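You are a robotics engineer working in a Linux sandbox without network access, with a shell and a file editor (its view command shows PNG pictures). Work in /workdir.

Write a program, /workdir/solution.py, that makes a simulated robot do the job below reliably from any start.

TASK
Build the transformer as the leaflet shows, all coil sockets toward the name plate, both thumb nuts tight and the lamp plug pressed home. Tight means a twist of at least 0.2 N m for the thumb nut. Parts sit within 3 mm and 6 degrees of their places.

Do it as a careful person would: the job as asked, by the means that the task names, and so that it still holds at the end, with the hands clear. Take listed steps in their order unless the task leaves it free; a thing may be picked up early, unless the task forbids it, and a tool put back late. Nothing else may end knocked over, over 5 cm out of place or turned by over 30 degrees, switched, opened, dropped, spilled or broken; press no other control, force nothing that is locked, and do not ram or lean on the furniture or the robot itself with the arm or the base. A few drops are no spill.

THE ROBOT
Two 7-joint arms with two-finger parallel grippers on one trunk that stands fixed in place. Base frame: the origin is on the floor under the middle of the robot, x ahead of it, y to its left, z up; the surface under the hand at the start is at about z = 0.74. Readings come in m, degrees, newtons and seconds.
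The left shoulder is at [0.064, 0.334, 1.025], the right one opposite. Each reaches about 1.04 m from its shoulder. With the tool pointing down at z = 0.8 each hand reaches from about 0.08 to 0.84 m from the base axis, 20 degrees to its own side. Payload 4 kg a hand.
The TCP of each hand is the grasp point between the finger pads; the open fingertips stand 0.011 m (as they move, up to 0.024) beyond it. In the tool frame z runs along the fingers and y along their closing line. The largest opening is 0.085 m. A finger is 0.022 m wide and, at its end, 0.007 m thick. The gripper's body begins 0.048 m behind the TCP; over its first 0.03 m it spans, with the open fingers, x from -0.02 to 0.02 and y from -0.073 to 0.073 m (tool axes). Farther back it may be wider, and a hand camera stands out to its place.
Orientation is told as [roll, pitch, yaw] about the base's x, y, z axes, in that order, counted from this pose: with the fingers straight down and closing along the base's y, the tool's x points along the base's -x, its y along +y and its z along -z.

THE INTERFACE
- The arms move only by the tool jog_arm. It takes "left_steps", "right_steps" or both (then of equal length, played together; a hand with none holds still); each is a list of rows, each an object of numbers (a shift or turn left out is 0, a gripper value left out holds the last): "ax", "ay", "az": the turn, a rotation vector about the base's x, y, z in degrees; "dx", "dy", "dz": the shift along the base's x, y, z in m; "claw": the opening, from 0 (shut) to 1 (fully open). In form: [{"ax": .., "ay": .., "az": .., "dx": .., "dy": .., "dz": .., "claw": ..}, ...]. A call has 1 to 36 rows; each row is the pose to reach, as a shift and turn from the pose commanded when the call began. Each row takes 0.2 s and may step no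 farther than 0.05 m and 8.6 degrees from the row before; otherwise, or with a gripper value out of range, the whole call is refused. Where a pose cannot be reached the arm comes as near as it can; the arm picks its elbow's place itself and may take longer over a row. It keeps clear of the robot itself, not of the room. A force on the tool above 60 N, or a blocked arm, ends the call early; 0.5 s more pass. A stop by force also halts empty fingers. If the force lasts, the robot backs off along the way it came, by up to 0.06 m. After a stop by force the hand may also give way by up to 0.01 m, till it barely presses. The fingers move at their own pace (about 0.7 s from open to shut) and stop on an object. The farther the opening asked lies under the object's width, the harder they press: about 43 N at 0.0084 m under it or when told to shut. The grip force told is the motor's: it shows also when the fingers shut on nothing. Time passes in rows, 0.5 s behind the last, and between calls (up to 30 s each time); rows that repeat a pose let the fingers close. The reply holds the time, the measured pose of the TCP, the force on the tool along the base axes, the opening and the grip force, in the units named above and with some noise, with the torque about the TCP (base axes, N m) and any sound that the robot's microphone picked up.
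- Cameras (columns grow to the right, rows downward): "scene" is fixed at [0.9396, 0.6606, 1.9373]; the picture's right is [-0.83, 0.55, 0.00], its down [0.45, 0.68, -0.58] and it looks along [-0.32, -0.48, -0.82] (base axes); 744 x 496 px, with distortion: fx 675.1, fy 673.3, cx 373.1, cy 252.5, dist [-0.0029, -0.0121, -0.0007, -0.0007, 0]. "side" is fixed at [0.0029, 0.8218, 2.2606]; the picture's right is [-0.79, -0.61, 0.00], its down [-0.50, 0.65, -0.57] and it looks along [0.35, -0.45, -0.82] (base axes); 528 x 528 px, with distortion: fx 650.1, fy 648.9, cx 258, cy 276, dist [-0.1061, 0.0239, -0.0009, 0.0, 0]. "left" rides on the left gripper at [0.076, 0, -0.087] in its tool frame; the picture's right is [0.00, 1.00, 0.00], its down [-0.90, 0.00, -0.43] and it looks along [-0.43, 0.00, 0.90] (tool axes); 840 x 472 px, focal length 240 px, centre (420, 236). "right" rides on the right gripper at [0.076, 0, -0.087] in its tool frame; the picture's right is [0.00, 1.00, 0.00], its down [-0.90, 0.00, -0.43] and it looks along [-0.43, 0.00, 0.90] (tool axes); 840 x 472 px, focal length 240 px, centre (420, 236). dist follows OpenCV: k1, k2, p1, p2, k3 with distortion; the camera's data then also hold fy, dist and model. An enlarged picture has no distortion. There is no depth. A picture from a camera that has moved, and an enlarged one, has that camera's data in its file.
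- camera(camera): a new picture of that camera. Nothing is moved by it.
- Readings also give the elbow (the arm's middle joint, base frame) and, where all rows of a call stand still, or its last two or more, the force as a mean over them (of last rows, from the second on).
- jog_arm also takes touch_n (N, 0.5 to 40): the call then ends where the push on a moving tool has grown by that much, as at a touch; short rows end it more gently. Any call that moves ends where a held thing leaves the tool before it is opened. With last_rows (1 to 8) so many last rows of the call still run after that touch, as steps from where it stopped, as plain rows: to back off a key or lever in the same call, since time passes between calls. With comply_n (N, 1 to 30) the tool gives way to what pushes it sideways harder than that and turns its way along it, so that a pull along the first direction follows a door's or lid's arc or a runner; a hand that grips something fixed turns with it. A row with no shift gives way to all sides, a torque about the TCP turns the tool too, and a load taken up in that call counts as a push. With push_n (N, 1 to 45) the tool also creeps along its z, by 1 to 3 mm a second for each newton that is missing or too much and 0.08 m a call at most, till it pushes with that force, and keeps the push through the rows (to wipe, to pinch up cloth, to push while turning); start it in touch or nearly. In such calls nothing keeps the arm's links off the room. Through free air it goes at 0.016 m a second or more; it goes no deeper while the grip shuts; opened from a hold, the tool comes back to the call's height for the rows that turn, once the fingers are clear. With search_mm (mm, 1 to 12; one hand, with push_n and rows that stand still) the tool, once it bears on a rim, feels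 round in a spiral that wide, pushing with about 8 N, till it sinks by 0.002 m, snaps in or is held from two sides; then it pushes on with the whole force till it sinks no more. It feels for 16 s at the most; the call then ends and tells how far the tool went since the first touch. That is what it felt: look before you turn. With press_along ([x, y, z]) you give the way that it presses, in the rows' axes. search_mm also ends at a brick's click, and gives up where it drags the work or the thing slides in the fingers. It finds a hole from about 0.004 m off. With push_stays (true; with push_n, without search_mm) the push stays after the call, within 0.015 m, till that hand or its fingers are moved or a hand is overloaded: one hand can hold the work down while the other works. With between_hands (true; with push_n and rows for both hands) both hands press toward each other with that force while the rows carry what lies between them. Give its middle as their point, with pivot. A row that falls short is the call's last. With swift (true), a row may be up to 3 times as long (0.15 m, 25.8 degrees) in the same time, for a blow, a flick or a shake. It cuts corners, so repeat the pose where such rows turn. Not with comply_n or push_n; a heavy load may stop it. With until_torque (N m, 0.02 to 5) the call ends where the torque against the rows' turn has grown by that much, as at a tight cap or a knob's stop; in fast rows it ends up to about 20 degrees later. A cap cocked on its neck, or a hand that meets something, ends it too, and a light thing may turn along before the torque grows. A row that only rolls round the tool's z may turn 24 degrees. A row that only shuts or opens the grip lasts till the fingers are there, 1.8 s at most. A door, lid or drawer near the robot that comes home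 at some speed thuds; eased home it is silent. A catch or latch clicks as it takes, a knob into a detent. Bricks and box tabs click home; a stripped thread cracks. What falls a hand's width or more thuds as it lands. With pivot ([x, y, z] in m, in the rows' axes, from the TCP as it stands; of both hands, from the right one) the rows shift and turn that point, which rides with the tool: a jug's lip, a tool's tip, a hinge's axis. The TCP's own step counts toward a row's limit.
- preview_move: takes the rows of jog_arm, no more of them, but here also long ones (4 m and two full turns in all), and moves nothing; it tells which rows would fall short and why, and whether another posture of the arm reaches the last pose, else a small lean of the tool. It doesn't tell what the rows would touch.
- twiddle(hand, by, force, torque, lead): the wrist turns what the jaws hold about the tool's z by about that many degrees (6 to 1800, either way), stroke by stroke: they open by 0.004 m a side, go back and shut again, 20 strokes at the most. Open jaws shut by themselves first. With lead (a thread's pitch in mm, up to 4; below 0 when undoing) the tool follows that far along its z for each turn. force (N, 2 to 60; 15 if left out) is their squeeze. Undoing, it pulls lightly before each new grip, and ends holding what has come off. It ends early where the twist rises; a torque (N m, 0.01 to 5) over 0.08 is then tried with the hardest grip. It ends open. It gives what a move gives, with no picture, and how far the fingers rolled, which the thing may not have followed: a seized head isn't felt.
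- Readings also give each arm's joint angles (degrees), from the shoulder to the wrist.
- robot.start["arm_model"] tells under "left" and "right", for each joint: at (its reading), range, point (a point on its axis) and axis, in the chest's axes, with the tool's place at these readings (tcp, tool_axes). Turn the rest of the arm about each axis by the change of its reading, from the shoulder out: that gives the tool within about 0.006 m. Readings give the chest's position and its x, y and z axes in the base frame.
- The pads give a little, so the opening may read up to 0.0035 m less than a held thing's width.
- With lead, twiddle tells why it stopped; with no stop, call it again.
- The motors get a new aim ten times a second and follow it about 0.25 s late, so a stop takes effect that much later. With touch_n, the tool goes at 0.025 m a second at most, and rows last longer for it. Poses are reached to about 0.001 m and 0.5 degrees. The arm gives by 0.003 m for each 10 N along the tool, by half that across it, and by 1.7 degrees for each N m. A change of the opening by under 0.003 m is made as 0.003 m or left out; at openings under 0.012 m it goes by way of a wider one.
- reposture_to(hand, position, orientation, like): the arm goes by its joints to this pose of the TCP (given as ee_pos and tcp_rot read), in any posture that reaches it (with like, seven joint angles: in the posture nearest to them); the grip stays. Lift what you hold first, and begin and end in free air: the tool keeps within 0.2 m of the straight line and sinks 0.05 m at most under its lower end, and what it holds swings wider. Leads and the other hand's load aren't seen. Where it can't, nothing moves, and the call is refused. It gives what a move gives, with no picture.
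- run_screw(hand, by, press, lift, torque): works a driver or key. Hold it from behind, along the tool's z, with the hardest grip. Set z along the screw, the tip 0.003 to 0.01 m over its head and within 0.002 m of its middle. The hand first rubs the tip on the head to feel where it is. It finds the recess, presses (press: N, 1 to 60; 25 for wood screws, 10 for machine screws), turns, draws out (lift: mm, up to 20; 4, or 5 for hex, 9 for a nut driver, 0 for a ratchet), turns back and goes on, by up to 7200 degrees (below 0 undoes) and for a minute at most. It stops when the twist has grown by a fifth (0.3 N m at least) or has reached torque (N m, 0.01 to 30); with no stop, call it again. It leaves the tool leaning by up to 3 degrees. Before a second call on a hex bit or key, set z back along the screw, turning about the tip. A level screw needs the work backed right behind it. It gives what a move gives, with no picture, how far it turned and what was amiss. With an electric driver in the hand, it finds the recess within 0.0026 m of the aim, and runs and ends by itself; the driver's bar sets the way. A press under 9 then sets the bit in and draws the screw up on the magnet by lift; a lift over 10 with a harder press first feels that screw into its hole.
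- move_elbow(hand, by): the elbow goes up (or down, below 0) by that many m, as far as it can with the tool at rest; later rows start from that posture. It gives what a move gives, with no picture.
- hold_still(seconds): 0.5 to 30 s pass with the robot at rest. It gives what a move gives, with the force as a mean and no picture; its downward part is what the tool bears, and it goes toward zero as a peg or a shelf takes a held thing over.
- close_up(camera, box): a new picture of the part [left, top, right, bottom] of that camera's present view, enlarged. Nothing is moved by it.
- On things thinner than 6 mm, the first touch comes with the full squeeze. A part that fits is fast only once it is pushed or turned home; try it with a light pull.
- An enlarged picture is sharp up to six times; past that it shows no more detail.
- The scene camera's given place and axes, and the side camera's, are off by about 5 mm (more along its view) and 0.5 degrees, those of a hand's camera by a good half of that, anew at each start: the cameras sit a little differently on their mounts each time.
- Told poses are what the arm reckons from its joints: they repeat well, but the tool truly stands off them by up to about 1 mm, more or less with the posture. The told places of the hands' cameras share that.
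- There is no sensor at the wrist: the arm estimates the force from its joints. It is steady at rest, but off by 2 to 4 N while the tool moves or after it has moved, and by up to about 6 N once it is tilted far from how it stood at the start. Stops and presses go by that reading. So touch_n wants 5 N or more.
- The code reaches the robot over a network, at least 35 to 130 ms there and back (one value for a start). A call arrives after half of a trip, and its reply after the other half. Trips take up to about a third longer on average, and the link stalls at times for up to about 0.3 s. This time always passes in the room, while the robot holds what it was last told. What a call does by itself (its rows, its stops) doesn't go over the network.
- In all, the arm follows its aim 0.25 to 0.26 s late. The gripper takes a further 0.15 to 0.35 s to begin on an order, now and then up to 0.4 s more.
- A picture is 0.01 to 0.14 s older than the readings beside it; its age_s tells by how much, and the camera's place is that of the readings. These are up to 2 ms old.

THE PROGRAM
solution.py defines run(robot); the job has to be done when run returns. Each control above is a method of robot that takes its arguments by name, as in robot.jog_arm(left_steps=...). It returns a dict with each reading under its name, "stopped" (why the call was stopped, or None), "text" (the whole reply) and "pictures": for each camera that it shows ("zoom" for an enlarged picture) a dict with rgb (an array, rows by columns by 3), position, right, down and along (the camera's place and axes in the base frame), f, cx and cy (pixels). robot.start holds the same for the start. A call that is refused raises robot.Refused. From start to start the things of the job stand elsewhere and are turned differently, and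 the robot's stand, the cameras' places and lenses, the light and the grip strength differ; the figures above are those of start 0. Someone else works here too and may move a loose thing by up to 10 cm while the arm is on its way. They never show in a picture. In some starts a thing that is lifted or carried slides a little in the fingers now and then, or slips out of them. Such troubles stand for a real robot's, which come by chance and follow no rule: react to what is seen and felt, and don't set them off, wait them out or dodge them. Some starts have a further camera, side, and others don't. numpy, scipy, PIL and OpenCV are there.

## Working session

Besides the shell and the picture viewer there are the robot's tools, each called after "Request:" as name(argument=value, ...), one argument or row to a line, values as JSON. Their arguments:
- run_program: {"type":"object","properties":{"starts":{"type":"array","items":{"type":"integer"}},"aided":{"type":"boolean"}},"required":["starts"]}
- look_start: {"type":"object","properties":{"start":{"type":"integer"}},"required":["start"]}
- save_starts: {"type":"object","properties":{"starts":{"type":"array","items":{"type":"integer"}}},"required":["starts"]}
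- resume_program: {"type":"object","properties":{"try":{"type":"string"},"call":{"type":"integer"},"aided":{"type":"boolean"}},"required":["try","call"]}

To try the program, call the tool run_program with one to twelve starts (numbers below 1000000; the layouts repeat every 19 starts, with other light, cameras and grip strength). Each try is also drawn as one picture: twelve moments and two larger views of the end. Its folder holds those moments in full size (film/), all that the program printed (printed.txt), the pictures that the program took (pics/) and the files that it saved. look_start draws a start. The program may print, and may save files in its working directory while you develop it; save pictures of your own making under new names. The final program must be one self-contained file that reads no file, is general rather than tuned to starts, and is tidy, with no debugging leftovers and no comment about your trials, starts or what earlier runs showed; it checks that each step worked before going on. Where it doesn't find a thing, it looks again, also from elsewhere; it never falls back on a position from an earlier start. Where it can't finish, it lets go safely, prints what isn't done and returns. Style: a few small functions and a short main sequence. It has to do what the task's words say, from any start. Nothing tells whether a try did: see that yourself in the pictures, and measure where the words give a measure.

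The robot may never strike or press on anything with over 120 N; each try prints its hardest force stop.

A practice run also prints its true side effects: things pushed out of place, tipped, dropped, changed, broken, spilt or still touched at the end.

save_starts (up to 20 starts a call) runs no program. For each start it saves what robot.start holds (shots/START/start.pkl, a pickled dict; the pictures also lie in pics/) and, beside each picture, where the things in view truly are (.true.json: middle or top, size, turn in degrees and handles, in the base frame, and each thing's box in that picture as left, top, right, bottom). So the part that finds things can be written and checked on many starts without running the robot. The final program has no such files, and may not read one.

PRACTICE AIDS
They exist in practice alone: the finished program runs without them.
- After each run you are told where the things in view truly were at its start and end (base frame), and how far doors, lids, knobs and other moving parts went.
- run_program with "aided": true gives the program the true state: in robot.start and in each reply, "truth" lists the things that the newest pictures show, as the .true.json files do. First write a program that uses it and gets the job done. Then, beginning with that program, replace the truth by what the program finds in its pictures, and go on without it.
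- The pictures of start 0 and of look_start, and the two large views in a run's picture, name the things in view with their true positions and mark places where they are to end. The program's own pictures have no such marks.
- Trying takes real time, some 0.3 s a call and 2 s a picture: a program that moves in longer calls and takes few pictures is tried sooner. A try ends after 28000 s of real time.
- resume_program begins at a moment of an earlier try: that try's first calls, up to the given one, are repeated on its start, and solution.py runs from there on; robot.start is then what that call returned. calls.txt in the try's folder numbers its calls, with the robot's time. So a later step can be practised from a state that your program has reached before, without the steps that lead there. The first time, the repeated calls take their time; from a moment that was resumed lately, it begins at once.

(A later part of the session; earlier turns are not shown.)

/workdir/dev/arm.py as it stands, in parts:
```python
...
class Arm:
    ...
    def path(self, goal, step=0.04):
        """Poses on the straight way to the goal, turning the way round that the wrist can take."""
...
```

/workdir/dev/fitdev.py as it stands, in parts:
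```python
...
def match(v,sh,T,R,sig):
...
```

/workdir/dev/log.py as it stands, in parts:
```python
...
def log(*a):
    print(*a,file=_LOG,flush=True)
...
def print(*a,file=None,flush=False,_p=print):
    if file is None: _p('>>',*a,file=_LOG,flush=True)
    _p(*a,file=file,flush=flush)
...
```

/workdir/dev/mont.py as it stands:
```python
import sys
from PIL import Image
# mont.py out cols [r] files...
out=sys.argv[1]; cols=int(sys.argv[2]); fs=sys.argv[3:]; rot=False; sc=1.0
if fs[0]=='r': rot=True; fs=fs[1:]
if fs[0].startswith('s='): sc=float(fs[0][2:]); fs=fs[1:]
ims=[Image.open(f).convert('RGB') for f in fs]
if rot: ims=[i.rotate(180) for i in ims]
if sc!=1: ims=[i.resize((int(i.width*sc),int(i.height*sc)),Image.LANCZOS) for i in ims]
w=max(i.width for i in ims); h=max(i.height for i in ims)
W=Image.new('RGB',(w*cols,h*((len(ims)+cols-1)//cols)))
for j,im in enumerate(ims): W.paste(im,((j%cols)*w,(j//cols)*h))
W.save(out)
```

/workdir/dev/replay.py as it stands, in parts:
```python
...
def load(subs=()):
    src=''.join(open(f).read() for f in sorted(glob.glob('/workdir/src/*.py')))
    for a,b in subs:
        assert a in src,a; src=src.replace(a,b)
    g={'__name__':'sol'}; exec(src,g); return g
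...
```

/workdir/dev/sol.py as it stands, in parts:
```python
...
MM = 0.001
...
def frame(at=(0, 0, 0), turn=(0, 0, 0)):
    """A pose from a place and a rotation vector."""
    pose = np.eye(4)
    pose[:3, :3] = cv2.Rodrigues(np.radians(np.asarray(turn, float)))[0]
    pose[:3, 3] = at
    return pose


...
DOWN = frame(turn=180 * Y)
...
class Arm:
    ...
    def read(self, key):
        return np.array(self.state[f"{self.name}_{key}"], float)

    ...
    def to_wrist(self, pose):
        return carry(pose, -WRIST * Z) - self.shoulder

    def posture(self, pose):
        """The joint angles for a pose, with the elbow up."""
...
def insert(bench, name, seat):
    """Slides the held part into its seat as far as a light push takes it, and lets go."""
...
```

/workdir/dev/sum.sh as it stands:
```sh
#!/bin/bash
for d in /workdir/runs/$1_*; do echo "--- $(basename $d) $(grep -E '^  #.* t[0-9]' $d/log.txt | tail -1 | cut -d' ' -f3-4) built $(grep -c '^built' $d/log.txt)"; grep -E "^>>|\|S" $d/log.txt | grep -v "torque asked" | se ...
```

```bash
cd /workdir && dev/sum.sh 017 250 | grep -v " touch" 
```

```text
--- 017_start10 #248 t906.3 built 9
  #71 t164.3 r jog_5  -> [ 440.3 -308.5  788.9] [ -0.1   0.3 155.4] F[-0.2 -1.3  0.4] g44.3/0.1 stopped in row 5 (right hand): the held thing left the tool; the commanded pose is now the measured one |S
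>> green coil: the green coil isn't in the fingers
--- 017_start11 #236 t891.4 built 9
>> left nut: the left nut isn't in the fingers
--- 017_start13 #208 t810.3 built 9
--- 017_start14 #221 t850.8 built 9
  #216 t838.5 r jog_7  -> [595.1   5.3 872.9] [ 0.   0.  -0.2] F[3.2 1.9 1.6] g19.6/0.1 stopped in row 5 (right hand): the held thing left the tool; the commanded pose is now the measured one |S
--- 017_start15 #261 t946.1 built 9
>> core: the core doesn't sit right
>> green coil: the green coil isn't where it was
>> green coil: the green coil doesn't sit right
  #256 t933.9 r jog_7  -> [545.  -46.1 874.1] [ 0.3  0.  -0.1] F[-0.3  1.1  0.6] g20.4/0.2 stopped in row 5 (right hand): the held thing left the tool; the commanded pose is now the measured one |S
--- 017_start16 #239 t901.8 built 9
  #176 t729.7 r jog_22  -> [ 699.9 -318.3  855.6] [   1.6   46.4 -138.1] F[ 0.5  0.9 -0.7] g84.6/0.1 the right upper arm leant on something, up to 66 N hardest press of base, trunk or arm so far: 65 N stopped in row 22 (right hand): the arm was block
>> lamp plug: the right hand didn't get through: stopped in row 22 (right hand): the arm was blocked (upper arm on something outside); the commanded pose is now the measured one
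  #234 t889.3 l jog_7  -> [545.3 -93.9 868.5] [-0.  -0.2  0.2] F[-1.6  1.7 -2.6] g19.9/0.0 hardest press of base, trunk or arm so far: 65 N stopped in row 7 (left hand): the held thing left the tool; the commanded pose is now the measured one |S
--- 017_start17 #214 t816.7 built 9
--- 017_start5 #225 t857.6 built 9
>> yoke: the yoke isn't in the fingers
  #220 t845.0 r jog_12 {'push_n': 45, 'press_along': [0, 0, -1]} -> [547.1 -43.8 864. ] [ 0.2 -0.6 -0.4] F[-0.6 -3.   5.3] g19.9/1.1 heard: snap stopped in row 3 (right hand): the force on the tool passed its limit at 60 N (the readings are from afte
--- 017_start6 #333 t1093.5 built 8
>> core: the core doesn't sit right
  #123 t275.3 r jog_5  -> [462.7  84.3 792.6] [ 0.1  0.2 -4.4] F[-0.5  1.   1.1] g9.2/0.0 stopped in row 5 (right hand): the held thing left the tool; the commanded pose is now the measured one |S
>> yoke: the yoke isn't in the fingers
  #219 t840.4 r jog_21  -> [ 523.5 -163.4  843.8] [   0.8   51.1 -102. ] F[-4.6  1.4  1.4] g85.3/0.0 the right upper arm leant on something, up to 25 N stopped in row 16 (right hand): the arm was blocked (upper arm on something outside); the commande
>> lamp plug: the right hand didn't get through: stopped in row 16 (right hand): the arm was blocked (upper arm on something outside); the commanded pose is now the measured one
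  #242 t892.8 l jog_7  -> [594.5 -94.8 845.6] [0.1 0.1 0.3] F[-1.4 -2.4 -4.4] g20.8/0.2 stopped in row 6 (left hand): the held thing left the tool; the commanded pose is now the measured one |S
>> lamp plug: the lamp plug doesn't sit right
  #270 t955.1 r jog_7  -> [594.  -94.3 854.6] [-0.  -0.2  0.2] F[ 1.1  0.5 -0.1] g20.0/0.1 stopped in row 6 (right hand): the held thing left the tool; the commanded pose is now the measured one |S
>> lamp plug: the lamp plug doesn't sit right
  #297 t1015.0 l jog_7  -> [594.4 -94.4 844.2] [0.  0.4 0.1] F[-1.1 -1.5 -2.6] g18.1/0.0 stopped in row 7 (left hand): the held thing left the tool; the commanded pose is now the measured one |S
>> lamp plug: the lamp plug doesn't sit right
  #325 t1076.1 r jog_7  -> [594.2 -94.9 850.4] [ 0.  -0.3  0.1] F[ 1.1  0.1 -0.7] g18.4/0.0 stopped in row 5 (right hand): the held thing left the tool; the commanded pose is now the measured one |S
>> lamp plug: the lamp plug doesn't sit right
>> gave up: the lamp plug can't be built in
--- 017_start7 #245 t909.1 built 9
>> core: the core doesn't sit right
>> yellow coil: the yellow coil isn't where it was
  #240 t896.7 r jog_12 {'push_n': 45, 'press_along': [0, 0, -1]} -> [546.4   7.2 863.6] [ 0.  -1.1 -0.2] F[-0.9 -1.8  3.5] g17.1/0.4 heard: snap stopped in row 5 (right hand): the force on the tool passed its limit at 60 N (the readings are from afte
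--- 017_start8 #267 t990.0 built 9
>> red coil: the red coil isn't where it was
--- 017_start9 #204 t825.9 built 9
```

```bash
cd /workdir && for s in 6 16; do echo "--- $s"; sed -n '/== lamp plug/,/^>>/p' runs/017_start$s/log.txt | head -12 | cut -c1-330; done; grep -n -m3 -A30 "blocked" runs/017_start16/calls.txt | head -5 | cut -c1-300
```

```text
--- 6
== lamp plug
checkpoint 218
   plan lamp plug at [ 506.8 -154.1  748.3] [ 90. -90.   0.]: right w38 [ 506.8 -181.   761.1] [  0.  60. -90.] -> [581.3 -95.1 846.6] [  0.03 -29.85  -0.01] 0.0s
  #219 t840.4 r jog_21  -> [ 523.5 -163.4  843.8] [   0.8   51.1 -102. ] F[-4.6  1.4  1.4] M[-0.5  -0.45 -0.65] g85.3/0.0 q[-48, 69, -66, 112, 21, 21, 68] the right upper arm leant on something, up to 25 N stopped in row 16 (right hand): the arm was blocked (upper arm on something outside); the commanded pose is now the measured
>> lamp plug: the right hand didn't get through: stopped in row 16 (right hand): the arm was blocked (upper arm on something outside); the commanded pose is now the measured one
== lamp plug
checkpoint 234
  #235 t875.6 l jog_7  -> [594.8 -95.1 909.8] [-0.4  0.1 -0.2] F[-2.6 -1.  -2.6] M[ 0.01 -0.26  0.13] g85.3/0.0 q[31, 64, -34, 29, 29, 91, 133] 
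  #236 look left f=737
     fit YELLOW q=0.93 x=[ 0.17  0.13 -0.07  0.03 -0.24 -0.03] n=127 0.0s
     fit PLUG q=0.19 x=[-0.1   0.   -5.19  0.   -0.04  0.16] n=71 0.0s
     fit PLUG q=0.05 x=[ 0.04  0.    1.56 -0.    0.05  0.6 ] n=92 0.0s
--- 16
== lamp plug
checkpoint 175
   plan lamp plug at [ 736.5 -364.   748.3] [ 82.5 -90.    0. ]: right w38 [ 732.9 -390.6  761.1] [  0.   60.  -97.5] -> [531.9 -93.5 846.5] [  0.16 -29.89  -0.11] 0.0s
  #176 t729.7 r jog_22  -> [ 699.9 -318.3  855.6] [   1.6   46.4 -138.1] F[ 0.5  0.9 -0.7] M[-0.17  0.07  0.1 ] g84.6/0.1 q[-50, 65, -63, 97, 53, 17, 17] the right upper arm leant on something, up to 66 N hardest press of base, trunk or arm so far: 65 N stopped in row 22 (right hand): the arm was blocked (upper arm on something 
>> lamp plug: the right hand didn't get through: stopped in row 22 (right hand): the arm was blocked (upper arm on something outside); the commanded pose is now the measured one
== lamp plug
checkpoint 191
   plan lamp plug at [ 735.3 -365.9  748.3] [ 97.5 -90.    0. ]: right w38 [ 737.1 -379.8  764.5] [ 0.  -0.  97.5] -> [452.  -58.5 764.2] [-0. -0.  0.] 0.1s
  #192 t768.0 l jog_22  -> [ 339.2  404.9 1027.9] [  0.    0.2 151.3] F[-2.4  1.9 -2.3] M[-0.31 -0.62 -0.12] g85.0/0.1 q[-33, 0, -17, 111, 0, 70, 44] hardest press of base, trunk or arm so far: 65 N 
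  #193 t770.4 l jog_9  -> [ 299.9  499.3 1050.2] [ -0.1   0.2 179.9] F[-1.   1.2 -1.8] M[-0.16 -0.24 -0.02] g85.0/0.1 q[-42, -1, -6, 107, 0, 74, 36] hardest press of base, trunk or arm so far: 65 N 
  #194 t775.5 r jog_22  -> [ 736.8 -379.8  834.6] [ 0.  -0.  97.5] F[-2.2  2.  -0.6] M[-0.4  -0.29 -0.04] g84.6/0.2 q[-10, 64, -18, 41, 17, 77, -85] hardest press of base, trunk or arm so far: 65 N 
  #195 t776.2 r jog_1  -> [ 736.8 -379.7  834.7] [ 0.  -0.  97.5] F[-2.1  1.9 -0.6] M[-0.39 -0.3  -0.04] g84.6/0.2 q[-10, 64, -18, 41, 17, 77, -85] hardest press of base, trunk or arm so far: 65 N 
```

```bash
cd /workdir && ls runs/017_start16/film | head -20; python3 dev/mont.py /tmp/m.png 2 s=1 shots/6/pics/000_scene.png shots/16/pics/000_scene.png; ls shots/16/pics shots/6/pics
```

```text
00_0s.png
01_25s.png
02_53s.png
03_85s.png
04_112s.png
05_144s.png
06_185s.png
07_231s.png
08_288s.png
09_518s.png
10_760s.png
11_902s.png
shots/16/pics:
000_left.json
000_left.png
000_left.true.json
000_right.json
000_right.png
000_right.true.json
000_scene.json
000_scene.png
000_scene.true.json
000_side.json
000_side.png
000_side.true.json

shots/6/pics:
000_left.json
000_left.png
000_left.true.json
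000_right.json
000_right.png
000_right.true.json
000_scene.json
000_scene.png
000_scene.true.json
000_side.json
000_side.png
000_side.true.json
```

View /tmp/m.png

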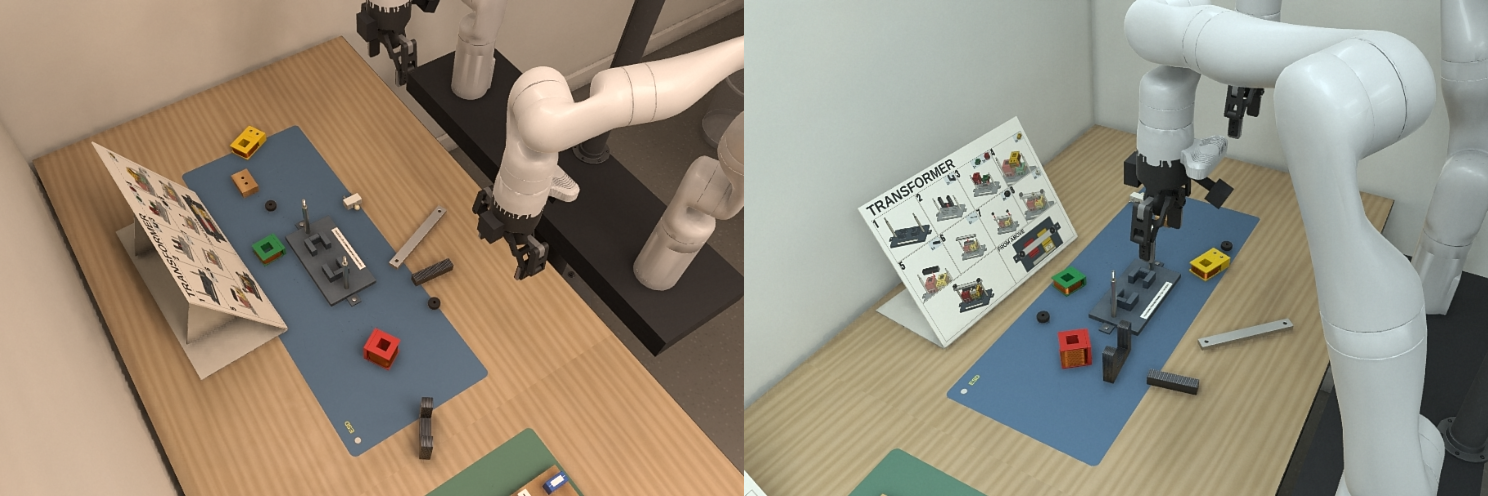

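```bash
cd /workdir && python3 dev/mont.py /tmp/m2.png 3 s=0.9 shots/6/pics/000_side.png shots/16/pics/000_side.png start0/pics/000_side.png; python3 - <<'P'
import pickle
d=pickle.load(open('/workdir/shots/16/start.pkl','rb'))
import pprint; pprint.pprint(d['arm_model']['right'],width=200)
P
```

```text
{'at': [-2.05, 15.57, -36.01, 76.37, 8.93, 90.96, 147.13],
 'axis': [[0.0, 0.0, 1.0], [0.0358, 0.9994, 0.0], [-0.2683, 0.0096, -0.9633], [-0.537, 0.8287, 0.1579], [-0.8405, -0.5416, -0.016], [-0.5417, 0.8406, 0.0027], [0.0021, -0.0018, 1.0]],
 'point': [[0.06, -0.33, -0.1284], [0.0598, -0.3354, 0.0], [0.116, -0.3438, 0.2027], [0.169, -0.3405, 0.4063], [0.3408, -0.2223, 0.4107], [0.4297, -0.1648, 0.4124], [0.4293, -0.1644, 0.2449]],
 'range': [[-175.0, 175.0], [-126.0, 126.0], [-175.0, 175.0], [2.0, 145.0], [-175.0, 175.0], [-117.0, 117.0], [-175.0, 175.0]],
 'slides': [False, False, False, False, False, False, False],
 'tcp': [0.429, -0.1641, 0.1029],
 'tool_axes': [[-1.0, 0.0012, 0.0021], [0.0012, 1.0, 0.0018], [-0.0021, 0.0018, -1.0]]}
```

View /tmp/m2.png

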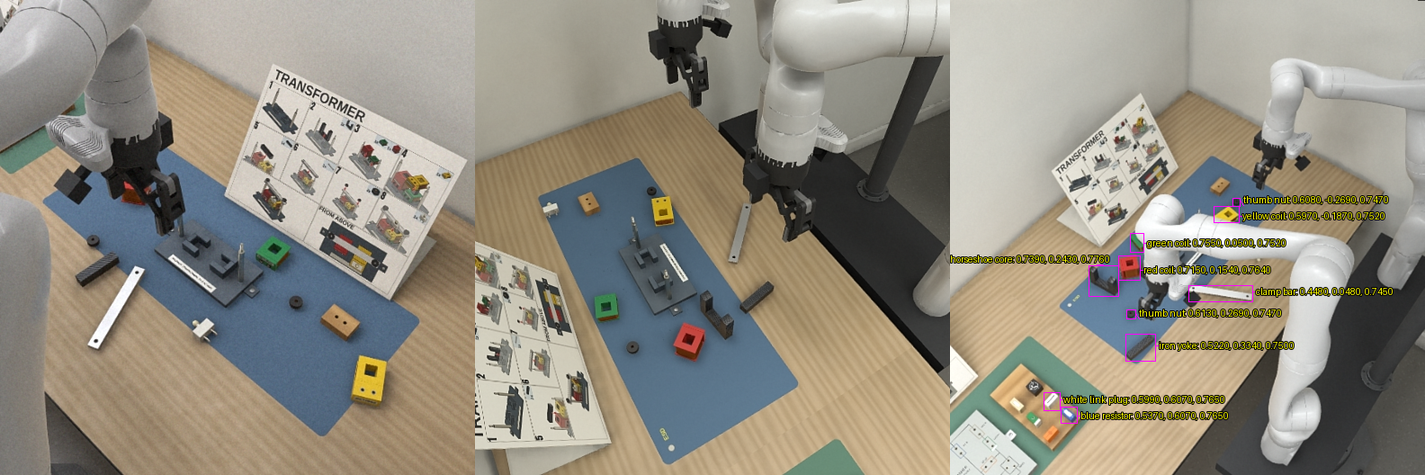

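```bash
cd /workdir && cat > dev/elb.py <<'P'
import glob,re,sys,pickle
sys.path.insert(0,'/workdir/dev')
from sol import *
np.set_printoptions(precision=0,suppress=True,linewidth=200)
def calls(pat):
    for d in sorted(glob.glob('/workdir/runs/'+pat)):
        for l in open(d+'/log.txt'):
            m=re.match(r"  #(\d+) t\S+ ([lr]) (\w+) .*?-> \[([^]]*)\] \[([^]]*)\].* q\[([^]]*)\]",l)
            if m: yield d[-11:],int(m[1]),m[2],m[3],np.array(m[4].split(),float),np.array(m[5].split(),float),np.array(m[6].split(','),float)
class R: start=pickle.load(open('/workdir/shots/1/start.pkl','rb'))
A={'l':Arm(R,'left',1),'r':Arm(R,'right',-1)}
def pose(p,e): return frame(p*MM,Rotation.from_euler('xyz',e,degrees=True).as_rotvec(degrees=True))@DOWN
if __name__=='__main__':
    rows=[]
    for d,n,s,c,p,e,q in calls(sys.argv[1]):
        a=A[s]; T=pose(p,e); out=0.335-0.421*np.sin(np.radians(q[1]))*np.sin(np.radians(q[0]))
        w=a.to_wrist(T)+a.shoulder
        rows.append((out,d,n,s,c,p,e,q,a.posture(T),w[1]*a.side))
    rows.sort(key=lambda r:-r[0]); seen=set()
    for r in rows:
        k=(r[1],r[3],round(r[6][2]/20),round(r[6][1]/20))
        if k in seen or r[0]<float(sys.argv[2]): continue
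        seen.add(k); print(f"{r[0]:.2f} w{r[9]:.2f}",*r[1:9])
P
python3 dev/elb.py '01[67]*' 0.44 | head -50
```

```text
0.63 w0.46 017_start16 178 r jog_8 [ 700. -319.  906.] [   2.   46. -138.] [-52.  62. -69.  95.  49.  23.  18.] [-15.  40.   0.  97. -74.  38. 116.]
0.63 w0.40 /017_start6 219 r jog_21 [ 524. -163.  844.] [   1.   51. -102.] [-48.  69. -66. 112.  21.  21.  68.] [ -9.  44.   0. 113. -76.  53. 152.]
0.58 w0.40 017_start15 235 r jog_14 [ 438. -188.  764.] [  0. -45.  79.] [-42.  61. -42. 125. -50.  12. -34.] [-11.  50.   0. 126. -85.  45.  -6.]
0.54 w0.45 /017_start6 104 r jog_14 [ 628. -448.  758.] [ -0.  -0. -63.] [-33.  64. -46.  75.  47.  61.  98.] [-11.  54.   0.  77.   0.  49. 128.]
0.53 w0.54 /017_start7 217 r jog_19 [ 548. -320.  834.] [ -0.  45. -98.] [-36.  51. -19.  94. -35.  56. 129.] [-24.  48.   0.  95. -49.  63. 140.]
0.52 w0.51 017_start13 179 r jog_15 [ 502. -311.  834.] [  0. -45.  67.] [-40.  43. -18. 115. -55.  41. -39.] [-26.  41.   0. 116. -66.  51. -30.]
0.49 w0.44 017_start15 260 r jog_22 [ 331. -443. 1032.] [   0.   -0. -158.] [-97.  22. -96. 108.  22.  76.  17.] [-22.  -1.   0. 110.   0.  71.  44.]
0.49 w0.29 /017_start5 86 r jog_5 [ 539. -289.  784.] [ -0.  -0. -48.] [-26.  56. -53.  97.  53.  56.  84.] [  6.  42.   0.  99.   0.  39. 126.]
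0.48 w0.38 /016_start2 81 r jog_14 [ 558. -380.  758.] [   0.    0. -154.] [-26.  52. -33.  94.  38.  45.   2.] [-5. 46.  0. 96. -0. 38. 31.]
0.47 w0.38 017_start14 52 l jog_5 [545. 375. 801.] [ 0.  0. 42.] [-27.  47. -36.  96.  34.  49. 115.] [ -5.  41.   0.  97.  -0.  42. 143.]
0.47 w0.50 017_start15 261 r jog_8 [ 300. -500. 1049.] [   0.   -0. -180.] [-112.   20.  -97.  106.   20.   78.   10.] [-34.  -2.   0. 108.   0.  74.  34.]
0.45 w0.30 017_start17 173 r jog_22 [ 719. -116.  833.] [   0.   45. -120.] [-18.  59. -38.  83. -20.  22.  80.] [  3.  53.   0.  84. -71.  39. 113.]
0.44 w0.36 017_start17 130 l jog_5 [606. 357. 792.] [ 0.  0. 87.] [-19.  52. -29.  83.  28.  53.  75.] [-2. 48.  0. 84. -1. 49. 96.]
```

```bash
cd /workdir && python3 - <<'P'
import json,numpy as np
def bp(f,px,z=0.74):
    c=json.load(open(f)); d=np.array(c['along'])+np.array(c['right'])*(px[0]-c['cx'])/c['f']+np.array(c['down'])*(px[1]-c['cy'])/c.get('fy',c['f'])
    p=np.array(c['position']); return (p+d*(z-p[2])/d[2]).round(3)
print(json.load(open('shots/6/pics/000_scene.json')).keys())
print('6 (base .635,-.06)',bp('shots/6/pics/000_scene.png'.replace('png','json'),(343,36)),bp('shots/6/pics/000_scene.json',(35,160)))
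print('16 (base .585,-.06)',bp('shots/16/pics/000_scene.json',(1093-744,124)),bp('shots/16/pics/000_scene.json',(1393-744,199)))
print('0',bp('start0/pics/000_scene.json',(327,63)),bp('start0/pics/000_scene.json',(10,195)))
P
grep -h "right\b.*elbow\|elbow" runs/017_start16/calls.txt | head -3; head -c 600 runs/017_start16/calls.txt
```

```text
dict_keys(['position', 'right', 'down', 'along', 'f', 'cx', 'cy', 'fy', 'dist', 'model', 'age_s'])
6 (base .635,-.06) [ 0.228 -0.691  0.74 ] [ 1.081 -0.687  0.74 ]
16 (base .585,-.06) [ 1.032 -0.68   0.74 ] [ 0.18  -0.686  0.74 ]
0 [ 0.232 -0.64   0.74 ] [ 1.085 -0.643  0.74 ]
1 6.2 s reposture_to
2 12.6 s reposture_to
3 16.9 s jog_arm
4 17.0 s camera
5 20.2 s jog_arm
6 20.3 s camera
7 25.4 s jog_arm
8 25.5 s close_up
9 25.6 s close_up
10 30.6 s jog_arm
11 32.8 s jog_arm
12 32.9 s close_up
13 33.0 s close_up
14 38.9 s jog_arm
15 40.5 s jog_arm
16 44.9 s jog_arm
17 44.9 s camera
18 48.2 s jog_arm
19 48.3 s camera
20 53.3 s jog_arm
21 53.4 s close_up
22 53.5 s close_up
23 58.5 s jog_arm
24 60.9 s jog_arm
25 61.0 s close_up
26 61.1 s close_up
27 67.2 s jog_arm
28 67.3 s close_up
29 69.2 s jog_arm
30 72.4 s jog_arm
31 75.8 s jog_arm
32 77.7 s jog_arm
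33 77.8 s close_up
```

```bash
cd /workdir && for s in 6 7 15; do echo "--- $s"; grep -B9 "^>> .*sit right" runs/017_start$s/log.txt | grep -E "fit|seat|look|>>" | head -18| cut -c1-130; done; echo; for s in 5 7; do sed -n '/== lamp plug/,$p' runs/017_start$s/log.txt | grep -E "push_n|touch_n|in seat" | sed -E 's/ q\[[^]]*\]//; s/, .press_along[^}]*//'| cut -c1-200; done
```

```text
--- 6
  #45 look left f=660
     fit BASE q=0.50 x=[ 0.25 -0.06 -0.02 -0.01  0.02  0.  ] n=729 0.2s
     fit CORE q=0.52 x=[-0.16 -0.05 -3.91  0.04  0.43  0.2 ] n=190 0.1s
     fit CORE q=0.46 x=[-0.16  0.   -4.31 -0.29  0.09  0.21] n=195 0.1s
     fit CORE q=0.39 x=[-0.13  0.02 -4.7  -0.03 -0.19  0.21] n=201 0.1s
     fit CORE q=0.30 x=[-0.09  0.09  1.67  0.01  0.2   0.23] n=200 0.0s
     fit CORE q=0.31 x=[-0.09 -0.02 -0.74 -0.17  0.11  0.19] n=207 0.1s
   in seat [-0.4 -0.  -3.9] [0.04 0.43 0.2 ]
>> core: the core doesn't sit right
  #246 look left f=742
     fit YELLOW q=0.92 x=[ 0.86 -0.2   0.07  0.04 -0.28 -0.36] n=118 0.0s
     fit PLUG q=0.19 x=[-0.1   0.   -5.49  0.   -0.04  0.08] n=69 0.0s
     fit PLUG q=0.22 x=[ 0.03  0.34  6.54 -0.11 -0.01  0.07] n=93 0.0s
     fit PLUG q=0.22 x=[ 0.06  0.03  3.97  0.01 -0.   -0.91] n=93 0.0s
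     fit PLUG q=0.38 x=[ 0.02 -0.36  2.02  0.12 -0.   -0.43] n=93 0.0s
   in seat [ 0.  -0.3 17. ] [ 0.12  0.   -0.43]
>> lamp plug: the lamp plug doesn't sit right
  #274 look right f=745
--- 7
  #45 look left f=671
     fit BASE q=0.51 x=[-0.03 -0.4   0.05 -0.01  0.02  0.02] n=731 0.3s
     fit CORE q=0.54 x=[-0.02 -0.05 -4.51 -0.1   0.5  -0.01] n=189 0.0s
     fit CORE q=0.44 x=[ 0.01 -0.09 -4.32 -0.28  0.1  -0.01] n=193 0.1s
     fit CORE q=0.35 x=[ 0.06  0.01 -3.65 -0.05 -0.2   0.01] n=199 0.1s
     fit CORE q=0.27 x=[ 0.05  0.05  0.4  -0.1  -0.01 -0.  ] n=196 0.1s
     fit CORE q=0.28 x=[ 0.04 -0.   -2.11  0.05 -0.02 -0.  ] n=196 0.1s
   in seat [-0.3 -0.1 -4.5] [-0.1   0.5  -0.01]
>> core: the core doesn't sit right
--- 15
  #45 look left f=671
     fit BASE q=0.50 x=[-0.21 -0.47 -0.08 -0.01  0.02  0.02] n=744 0.1s
     fit CORE q=0.48 x=[-0.13 -0.01 -4.44 -0.22 -0.72  0.06] n=189 0.1s
     fit CORE q=0.45 x=[-0.19 -0.07 -4.27 -0.24 -0.37  0.01] n=193 0.1s
     fit CORE q=0.31 x=[-0.23  0.01 -2.62 -0.07 -0.07 -0.02] n=202 0.1s
     fit CORE q=0.32 x=[-0.5  -0.   -0.71 -0.06  1.06 -0.12] n=203 0.1s
     fit CORE q=0.30 x=[-0.3  -0.09  2.62 -0.24  0.48 -0.08] n=207 0.1s
   in seat [ 0.3 -0.2 -4.4] [-0.23 -0.72  0.07]
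>> core: the core doesn't sit right
     fit GREEN q=0.24 x=[ 0.25 -0.02 -7.88 -0.02 -0.13  0.11] n=164 0.0s
     fit GREEN q=0.19 x=[-0.04 -0.26 -0.01  0.12 -0.07  0.22] n=165 0.0s
     fit GREEN q=0.22 x=[-0.11 -0.21  5.78  0.09  0.16 -0.78] n=190 0.0s
     fit GREEN q=0.22 x=[ 0.03 -0.04  1.25  0.01  0.36 -0.41] n=190 0.0s
     fit GREEN q=0.29 x=[-0.22 -0.03  6.39  0.01  0.01  0.21] n=172 0.1s
     fit GREEN q=0.31 x=[-0.12  0.04  1.68 -0.02  0.1   0.37] n=172 0.0s
     fit GREEN q=0.31 x=[-0.03  0.05 -3.06 -0.03  0.16  0.49] n=172 0.0s
     fit GREEN q=0.21 x=[ 0.03 -0.03 -1.2   0.    0.09 -0.68] n=165 0.0s
   in seat [-0.1  0.1 41.7] [-0.02  0.1   0.37]

  #200 t800.7 r jog_14 {'touch_n': 10} -> [ 721.7 -145.8  763.8] [ -0.2  44.8 117.9] F[-3.7 -1.7 -1.1] M[-0.03 -0.68  0.45] g56.2/0.0 
  #210 t821.7 r jog_9 {'touch_n': 18} -> [527.1 -44.9 853.8] [  0.6 -49.5  -0.5] F[-1.6 -2.5  4.1] M[ 0.44 -0.3   0.31] g37.8/49.3 
   in seat [ 0.  -0.3  7.9] [ 0.17 -0.37  0.1 ]
  #217 t838.0 r jog_14 {'touch_n': 6} -> [546.  -45.6 875.4] [ 0.3 -0.4 -0.1] F[ 0.5 -1.8  2.3] M[0.49 0.14 0.04] g19.9/0.7 stopped in row 11 (right hand): the force on the tool changed by as much as 
  #218 t841.0 r jog_12 {'push_n': 25} -> [546.5 -44.3 868.1] [ 0.2 -0.6 -0.4] F[-1.8 -3.9 24.2] M[0.15 0.04 0.  ] g19.9/1.1 
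  #219 t843.9 r jog_12 {'push_n': 35} -> [546.7 -43.7 867.4] [ 0.2 -0.8 -0.4] F[-4.4 -4.9 35. ] M[0.   0.12 0.02] g20.3/2.7 
  #220 t845.0 r jog_12 {'push_n': 45} -> [547.1 -43.8 864. ] [ 0.2 -0.6 -0.4] F[-0.6 -3.   5.3] M[ 0.27  0.15 -0.01] g19.9/1.1 heard: snap stopped in row 3 (right hand): the force on the tool passed i
   in seat [0.1 0.1 0.3] [ 0.   -0.66 -0.01]
  #222 t854.2 r jog_14 {'touch_n': 10} -> [ 553.6 -289.8  764.2] [  -0.5  -44.8 -100. ] F[ 1.1 -2.6 -3.2] M[-0.05  0.36 -0.08] g56.3/0.0 
  #230 t870.5 r jog_9 {'touch_n': 18} -> [526.4   4.7 855.4] [  -0.1   48.8 -179.4] F[ 0.4 -1.3  5. ] M[0.21 0.17 0.12] g38.1/46.2 
   in seat [-0.2 -0.   9.5] [-0.13 -0.33  0.01]
  #237 t889.3 r jog_14 {'touch_n': 6} -> [544.3   5.9 874.9] [-0.1 -0.2 -0.1] F[-0.1 -0.5  2. ] M[ 0.06  0.06 -0.13] g19.9/0.2 stopped in row 13 (right hand): the force on the tool changed by as much 
  #238 t892.3 r jog_12 {'push_n': 25} -> [544.4   7.4 868.3] [ 0.  -0.6 -0.2] F[-5.1 -2.6 24.3] M[-0.12  0.16 -0.18] g20.4/2.1 
  #239 t895.2 r jog_12 {'push_n': 35} -> [545.5   8.  866.6] [ 0.  -1.1 -0.2] F[-5.5 -4.6 35.5] M[-0.31  0.06 -0.17] g20.7/3.6 
  #240 t896.7 r jog_12 {'push_n': 45} -> [546.4   7.2 863.6] [ 0.  -1.1 -0.2] F[-0.9 -1.8  3.5] M[ 0.04  0.14 -0.11] g17.1/0.4 heard: snap stopped in row 5 (right hand): the force on the tool passed i
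   in seat [0.1 0.1 0.4] [-0.02 -0.52 -0.16]
```

```bash
cd /workdir && for d in runs/017_*; do echo -n "${d:9} "; sed -n '/== lamp plug/,$p' $d/log.txt | grep -E "push_n" | grep -v search | head -3 | sed -E "s/.*'push_n': ([0-9]+).*-> \[ *[-0-9.]+ +[-0-9.]+ +([0-9.]+) *\].*F\[([^]]*)\].* g([0-9.]+)\/([0-9.]+) q\[[^]]*\](.*)/\1:z\2 F(\3) g\4\6/" | cut -c1-62 | tr '\n' '|'; echo; done
```

```text
start10 25:z868.6 F(-3.4  4.2 25.2) g20.0 |35:z863.3 F(-5.7  6.2 34.8) g20.5 heard: snap |
start11 25:z868.5 F(-7.8 -4.4 25.6) g20.9 |35:z867.2 F(-10.1  -5.   35. ) g20.9 |45:z863. F(-13.2  -6.1  45. ) g18.7 heard: snap |
start13 25:z867.9 F(-4.5 -3.5 24.9) g20.3 |35:z863.2 F(-5.  -6.7 34.7) g20.9 heard: snap |
start14 25:z868.6 F(-1.7 -1.  24.7) g20.7 |35:z863.5 F(-3.5 -2.2 35.3) g17.9 heard: snap |
start15 25:z868.9 F(-5.9 -0.5 25.6) g20.4 |35:z867.7 F(-7.9 -2.3 35.5) g20.7 |45:z863.1 F(-8.9 -2.6 44.9) g18.3 heard: snap |
start16 25:z867.5 F(-7.   6.3 25. ) g17.9 hardest press of base, trunk|35:z867.2 F(-8.5  7.9 34.6) g17.9 hardest press of base, trunk|45:z863. F(-11.2  10.2  44.2) g17.9 heard: snap hardest press |
start17 25:z863.3 F(-3.3 -4.3 24.5) g20.5 heard: snap |
start5 25:z868.1 F(-1.8 -3.9 24.2) g19.9 |35:z867.4 F(-4.4 -4.9 35. ) g20.3 |45:z864. F(-0.6 -3.   5.3) g19.9 heard: snap stopped in row 3 |
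start6 25:z843.6 F(-8.6  5.  25.7) g17.3 |35:z843.5 F(-11.8   7.5  34.9) g17.3 |45:z843.1 F(-15.3  10.1  44.9) g18.1 |
start7 25:z868.3 F(-5.1 -2.6 24.3) g20.4 |35:z866.6 F(-5.5 -4.6 35.5) g20.7 |45:z863.6 F(-0.9 -1.8  3.5) g17.1 heard: snap stopped in row 5|
start8 25:z862.8 F(-3.3 -2.5 24.8) g20.4 heard: snap |
start9 25:z863.6 F(-6.5  4.3 25. ) g20.8 heard: snap |
```

```bash
cd /workdir && python3 dev/mont.py /tmp/m.png 2 s=1 runs/017_start7/f045_CORE.jpg runs/017_start7/v045.png runs/017_start7/f031_CORE.jpg runs/017_start7/v036.png; python3 - <<'P'
import glob,re,collections
S=collections.defaultdict(list)
for d in sorted(glob.glob('/workdir/runs/017*')):
    L=open(d+'/log.txt').read().split('\n'); name=None
    for i,l in enumerate(L):
        if l.startswith('== '): name=l[3:]
        if l.startswith('   in seat'):
            j=i-1; qs=[]
            while L[j].startswith('     fit') or L[j].startswith('       truth'):
                m=re.match(r'     fit (\S+) q=(\S+)',L[j]); j-=1
                if m: qs.append((m[1],float(m[2])))
            q=max(q for n,q in qs if n==qs[0][0]); S[qs[0][0]].append(q)
for k,v in S.items(): print(k,sorted(v))
P
```

```text
CORE [0.44, 0.45, 0.47, 0.48, 0.48, 0.49, 0.5, 0.5, 0.51, 0.52, 0.53, 0.54, 0.65, 0.67, 0.67, 0.7, 0.71, 0.71]
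RED [0.24, 0.7, 0.74, 0.8, 0.8, 0.83, 0.83, 0.83, 0.84, 0.85, 0.85, 0.86, 0.86]
GREEN [0.29, 0.3, 0.31, 0.31, 0.69, 0.72, 0.73, 0.74, 0.74, 0.75, 0.75, 0.75, 0.76, 0.77, 0.79, 0.8]
YELLOW [0.2, 0.86, 0.87, 0.89, 0.9, 0.9, 0.91, 0.91, 0.92, 0.92, 0.92, 0.93, 0.94]
YOKE [0.28, 0.29, 0.68, 0.74, 0.75, 0.76, 0.77, 0.78, 0.79, 0.8, 0.82, 0.83, 0.83, 0.89]
BAR [0.73, 0.75, 0.79, 0.8, 0.82, 0.83, 0.83, 0.83, 0.83, 0.84, 0.85, 0.86]
NUT [0.12, 0.57, 0.58, 0.59, 0.6, 0.62, 0.62, 0.62, 0.62, 0.63, 0.63, 0.64, 0.64, 0.66, 0.67, 0.68, 0.69, 0.71, 0.72, 0.72, 0.73, 0.74, 0.76, 0.76, 0.77, 0.77, 0.77, 0.77, 0.77, 0.78, 0.78, 0.78, 0.79, 0.79, 0.79, 0.8, 0.8, 0.8, 0.8, 0.8, 0.8, 0.8, 0.81, 0.81, 0.81, 0.81, 0.82, 0.82, 0.83]
PLUG [0.26, 0.36, 0.36, 0.37, 0.37, 0.37, 0.37, 0.37, 0.38, 0.38, 0.38, 0.39, 0.39, 0.57, 0.61, 0.68, 0.69, 0.7, 0.77, 0.78, 0.79, 0.8, 0.8, 0.8, 0.82, 0.84, 0.84, 0.86, 0.9, 0.9, 0.9, 0.91, 0.91, 0.91, 0.92]Traceback (most recent call last):
  File "/workdir/dev/mont.py", line 7, in <module>
    ims=[Image.open(f).convert('RGB') for f in fs]
         ~~~~~~~~~~^^^
    fp = builtins.open(filename, "rb")
FileNotFoundError: [Errno 2] No such file or directory: 'runs/017_start7/f031_CORE.jpg'
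```

View /tmp/m.png

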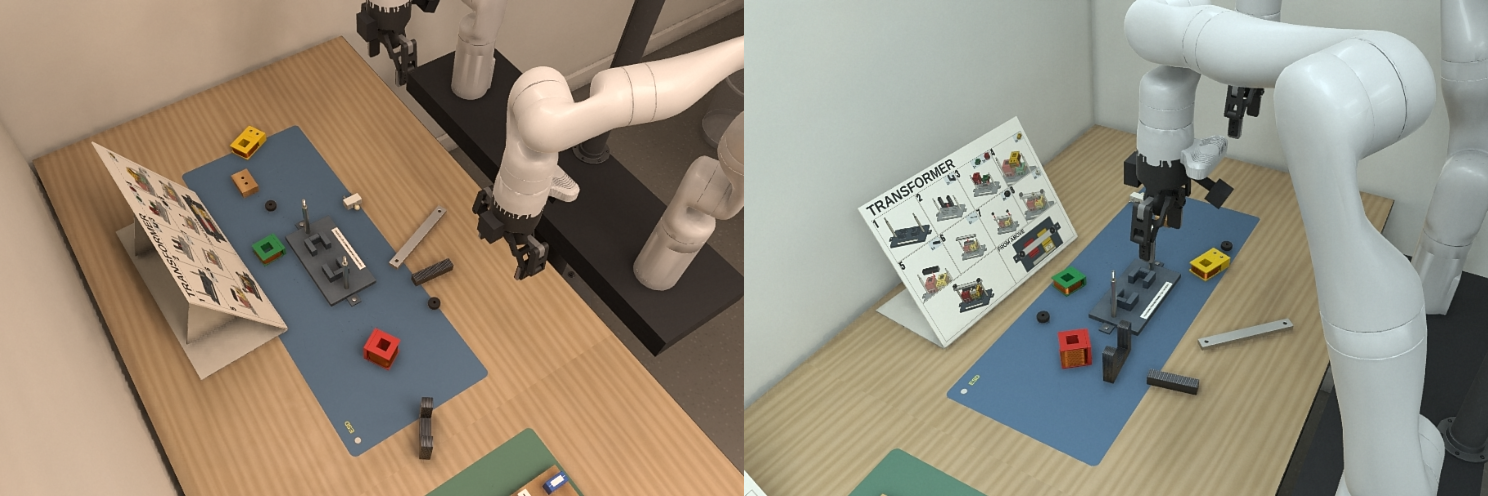

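```bash
cd /workdir && ls runs/017_start7/*CORE.jpg | tr '\n' ' '; f=$(ls runs/017_start7/*CORE.jpg | sed -n 2p); python3 dev/mont.py /tmp/m.png 2 s=0.9 runs/017_start7/f045_CORE.jpg runs/017_start7/v045.png $f ${f/f0/v0}x 2>/dev/null || python3 dev/mont.py /tmp/m.png 2 s=0.9 runs/017_start7/f045_CORE.jpg runs/017_start7/v045.png
```

```text
runs/017_start7/f030_CORE.jpg runs/017_start7/f035_CORE.jpg runs/017_start7/f039_CORE.jpg runs/017_start7/f045_CORE.jpg runs/017_start7/f059_CORE.jpg runs/017_start7/f061_CORE.jpg runs/017_start7/f072_CORE.jpg runs/017_start7/f078_CORE.jpg runs/017_start7/f089_CORE.jpg runs/017_start7/f095_CORE.jpg runs/017_start7/f114_CORE.jpg runs/017_start7/f126_CORE.jpg runs/017_start7/f132_CORE.jpg runs/017_start7/f145_CORE.jpg runs/017_start7/f151_CORE.jpg runs/017_start7/f160_CORE.jpg runs/017_start7/f166_CORE.jpg runs/017_start7/f175_CORE.jpg runs/017_start7/f181_CORE.jpg runs/017_start7/f189_CORE.jpg runs/017_start7/f199_CORE.jpg runs/017_start7/f206_CORE.jpg runs/017_start7/f214_CORE.jpg 
```

View /tmp/m.png

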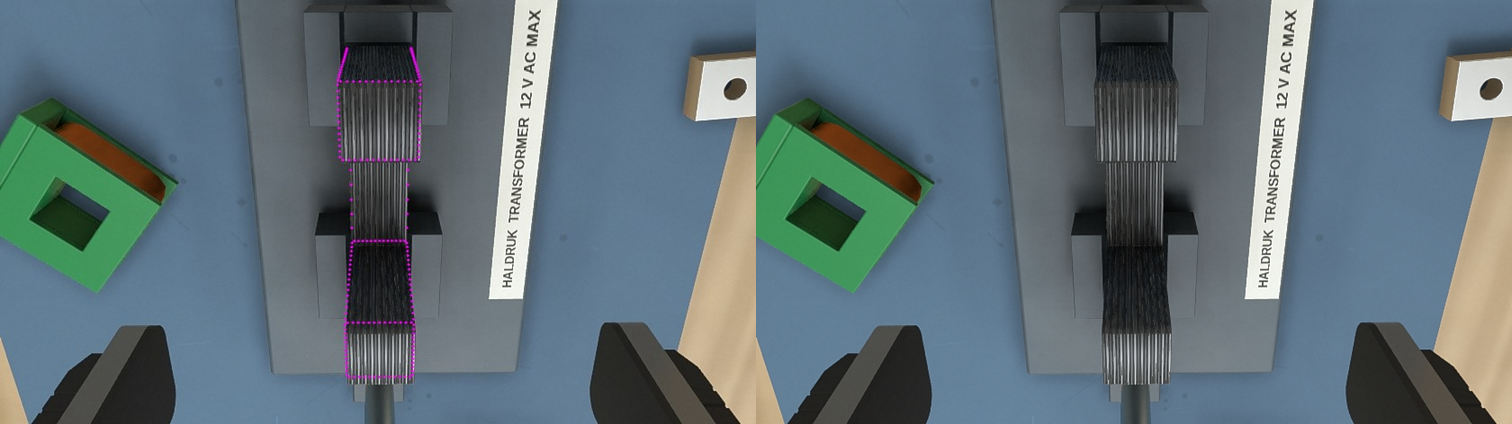

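```bash
cd /workdir && python3 - <<'P'
import cv2,numpy as np
ims=[]
for f,box in (('017_start7/v045.png',(340,60,500,220)),('017_start7/v045.png',(340,310,500,470))):
    im=cv2.imread('runs/'+f)[box[1]:box[3],box[0]:box[2]]; ims.append(cv2.resize((255*(im/255.)**0.6).astype(np.uint8),None,fx=3,fy=3,interpolation=cv2.INTER_CUBIC))
im=cv2.imread('runs/017_start7/v035.png'); ims.append(cv2.resize((255*(im/255.)**0.6).astype(np.uint8),(854,480)))
cv2.imwrite('/tmp/m.png',np.hstack(ims))
P
```

```text
(no output)
```

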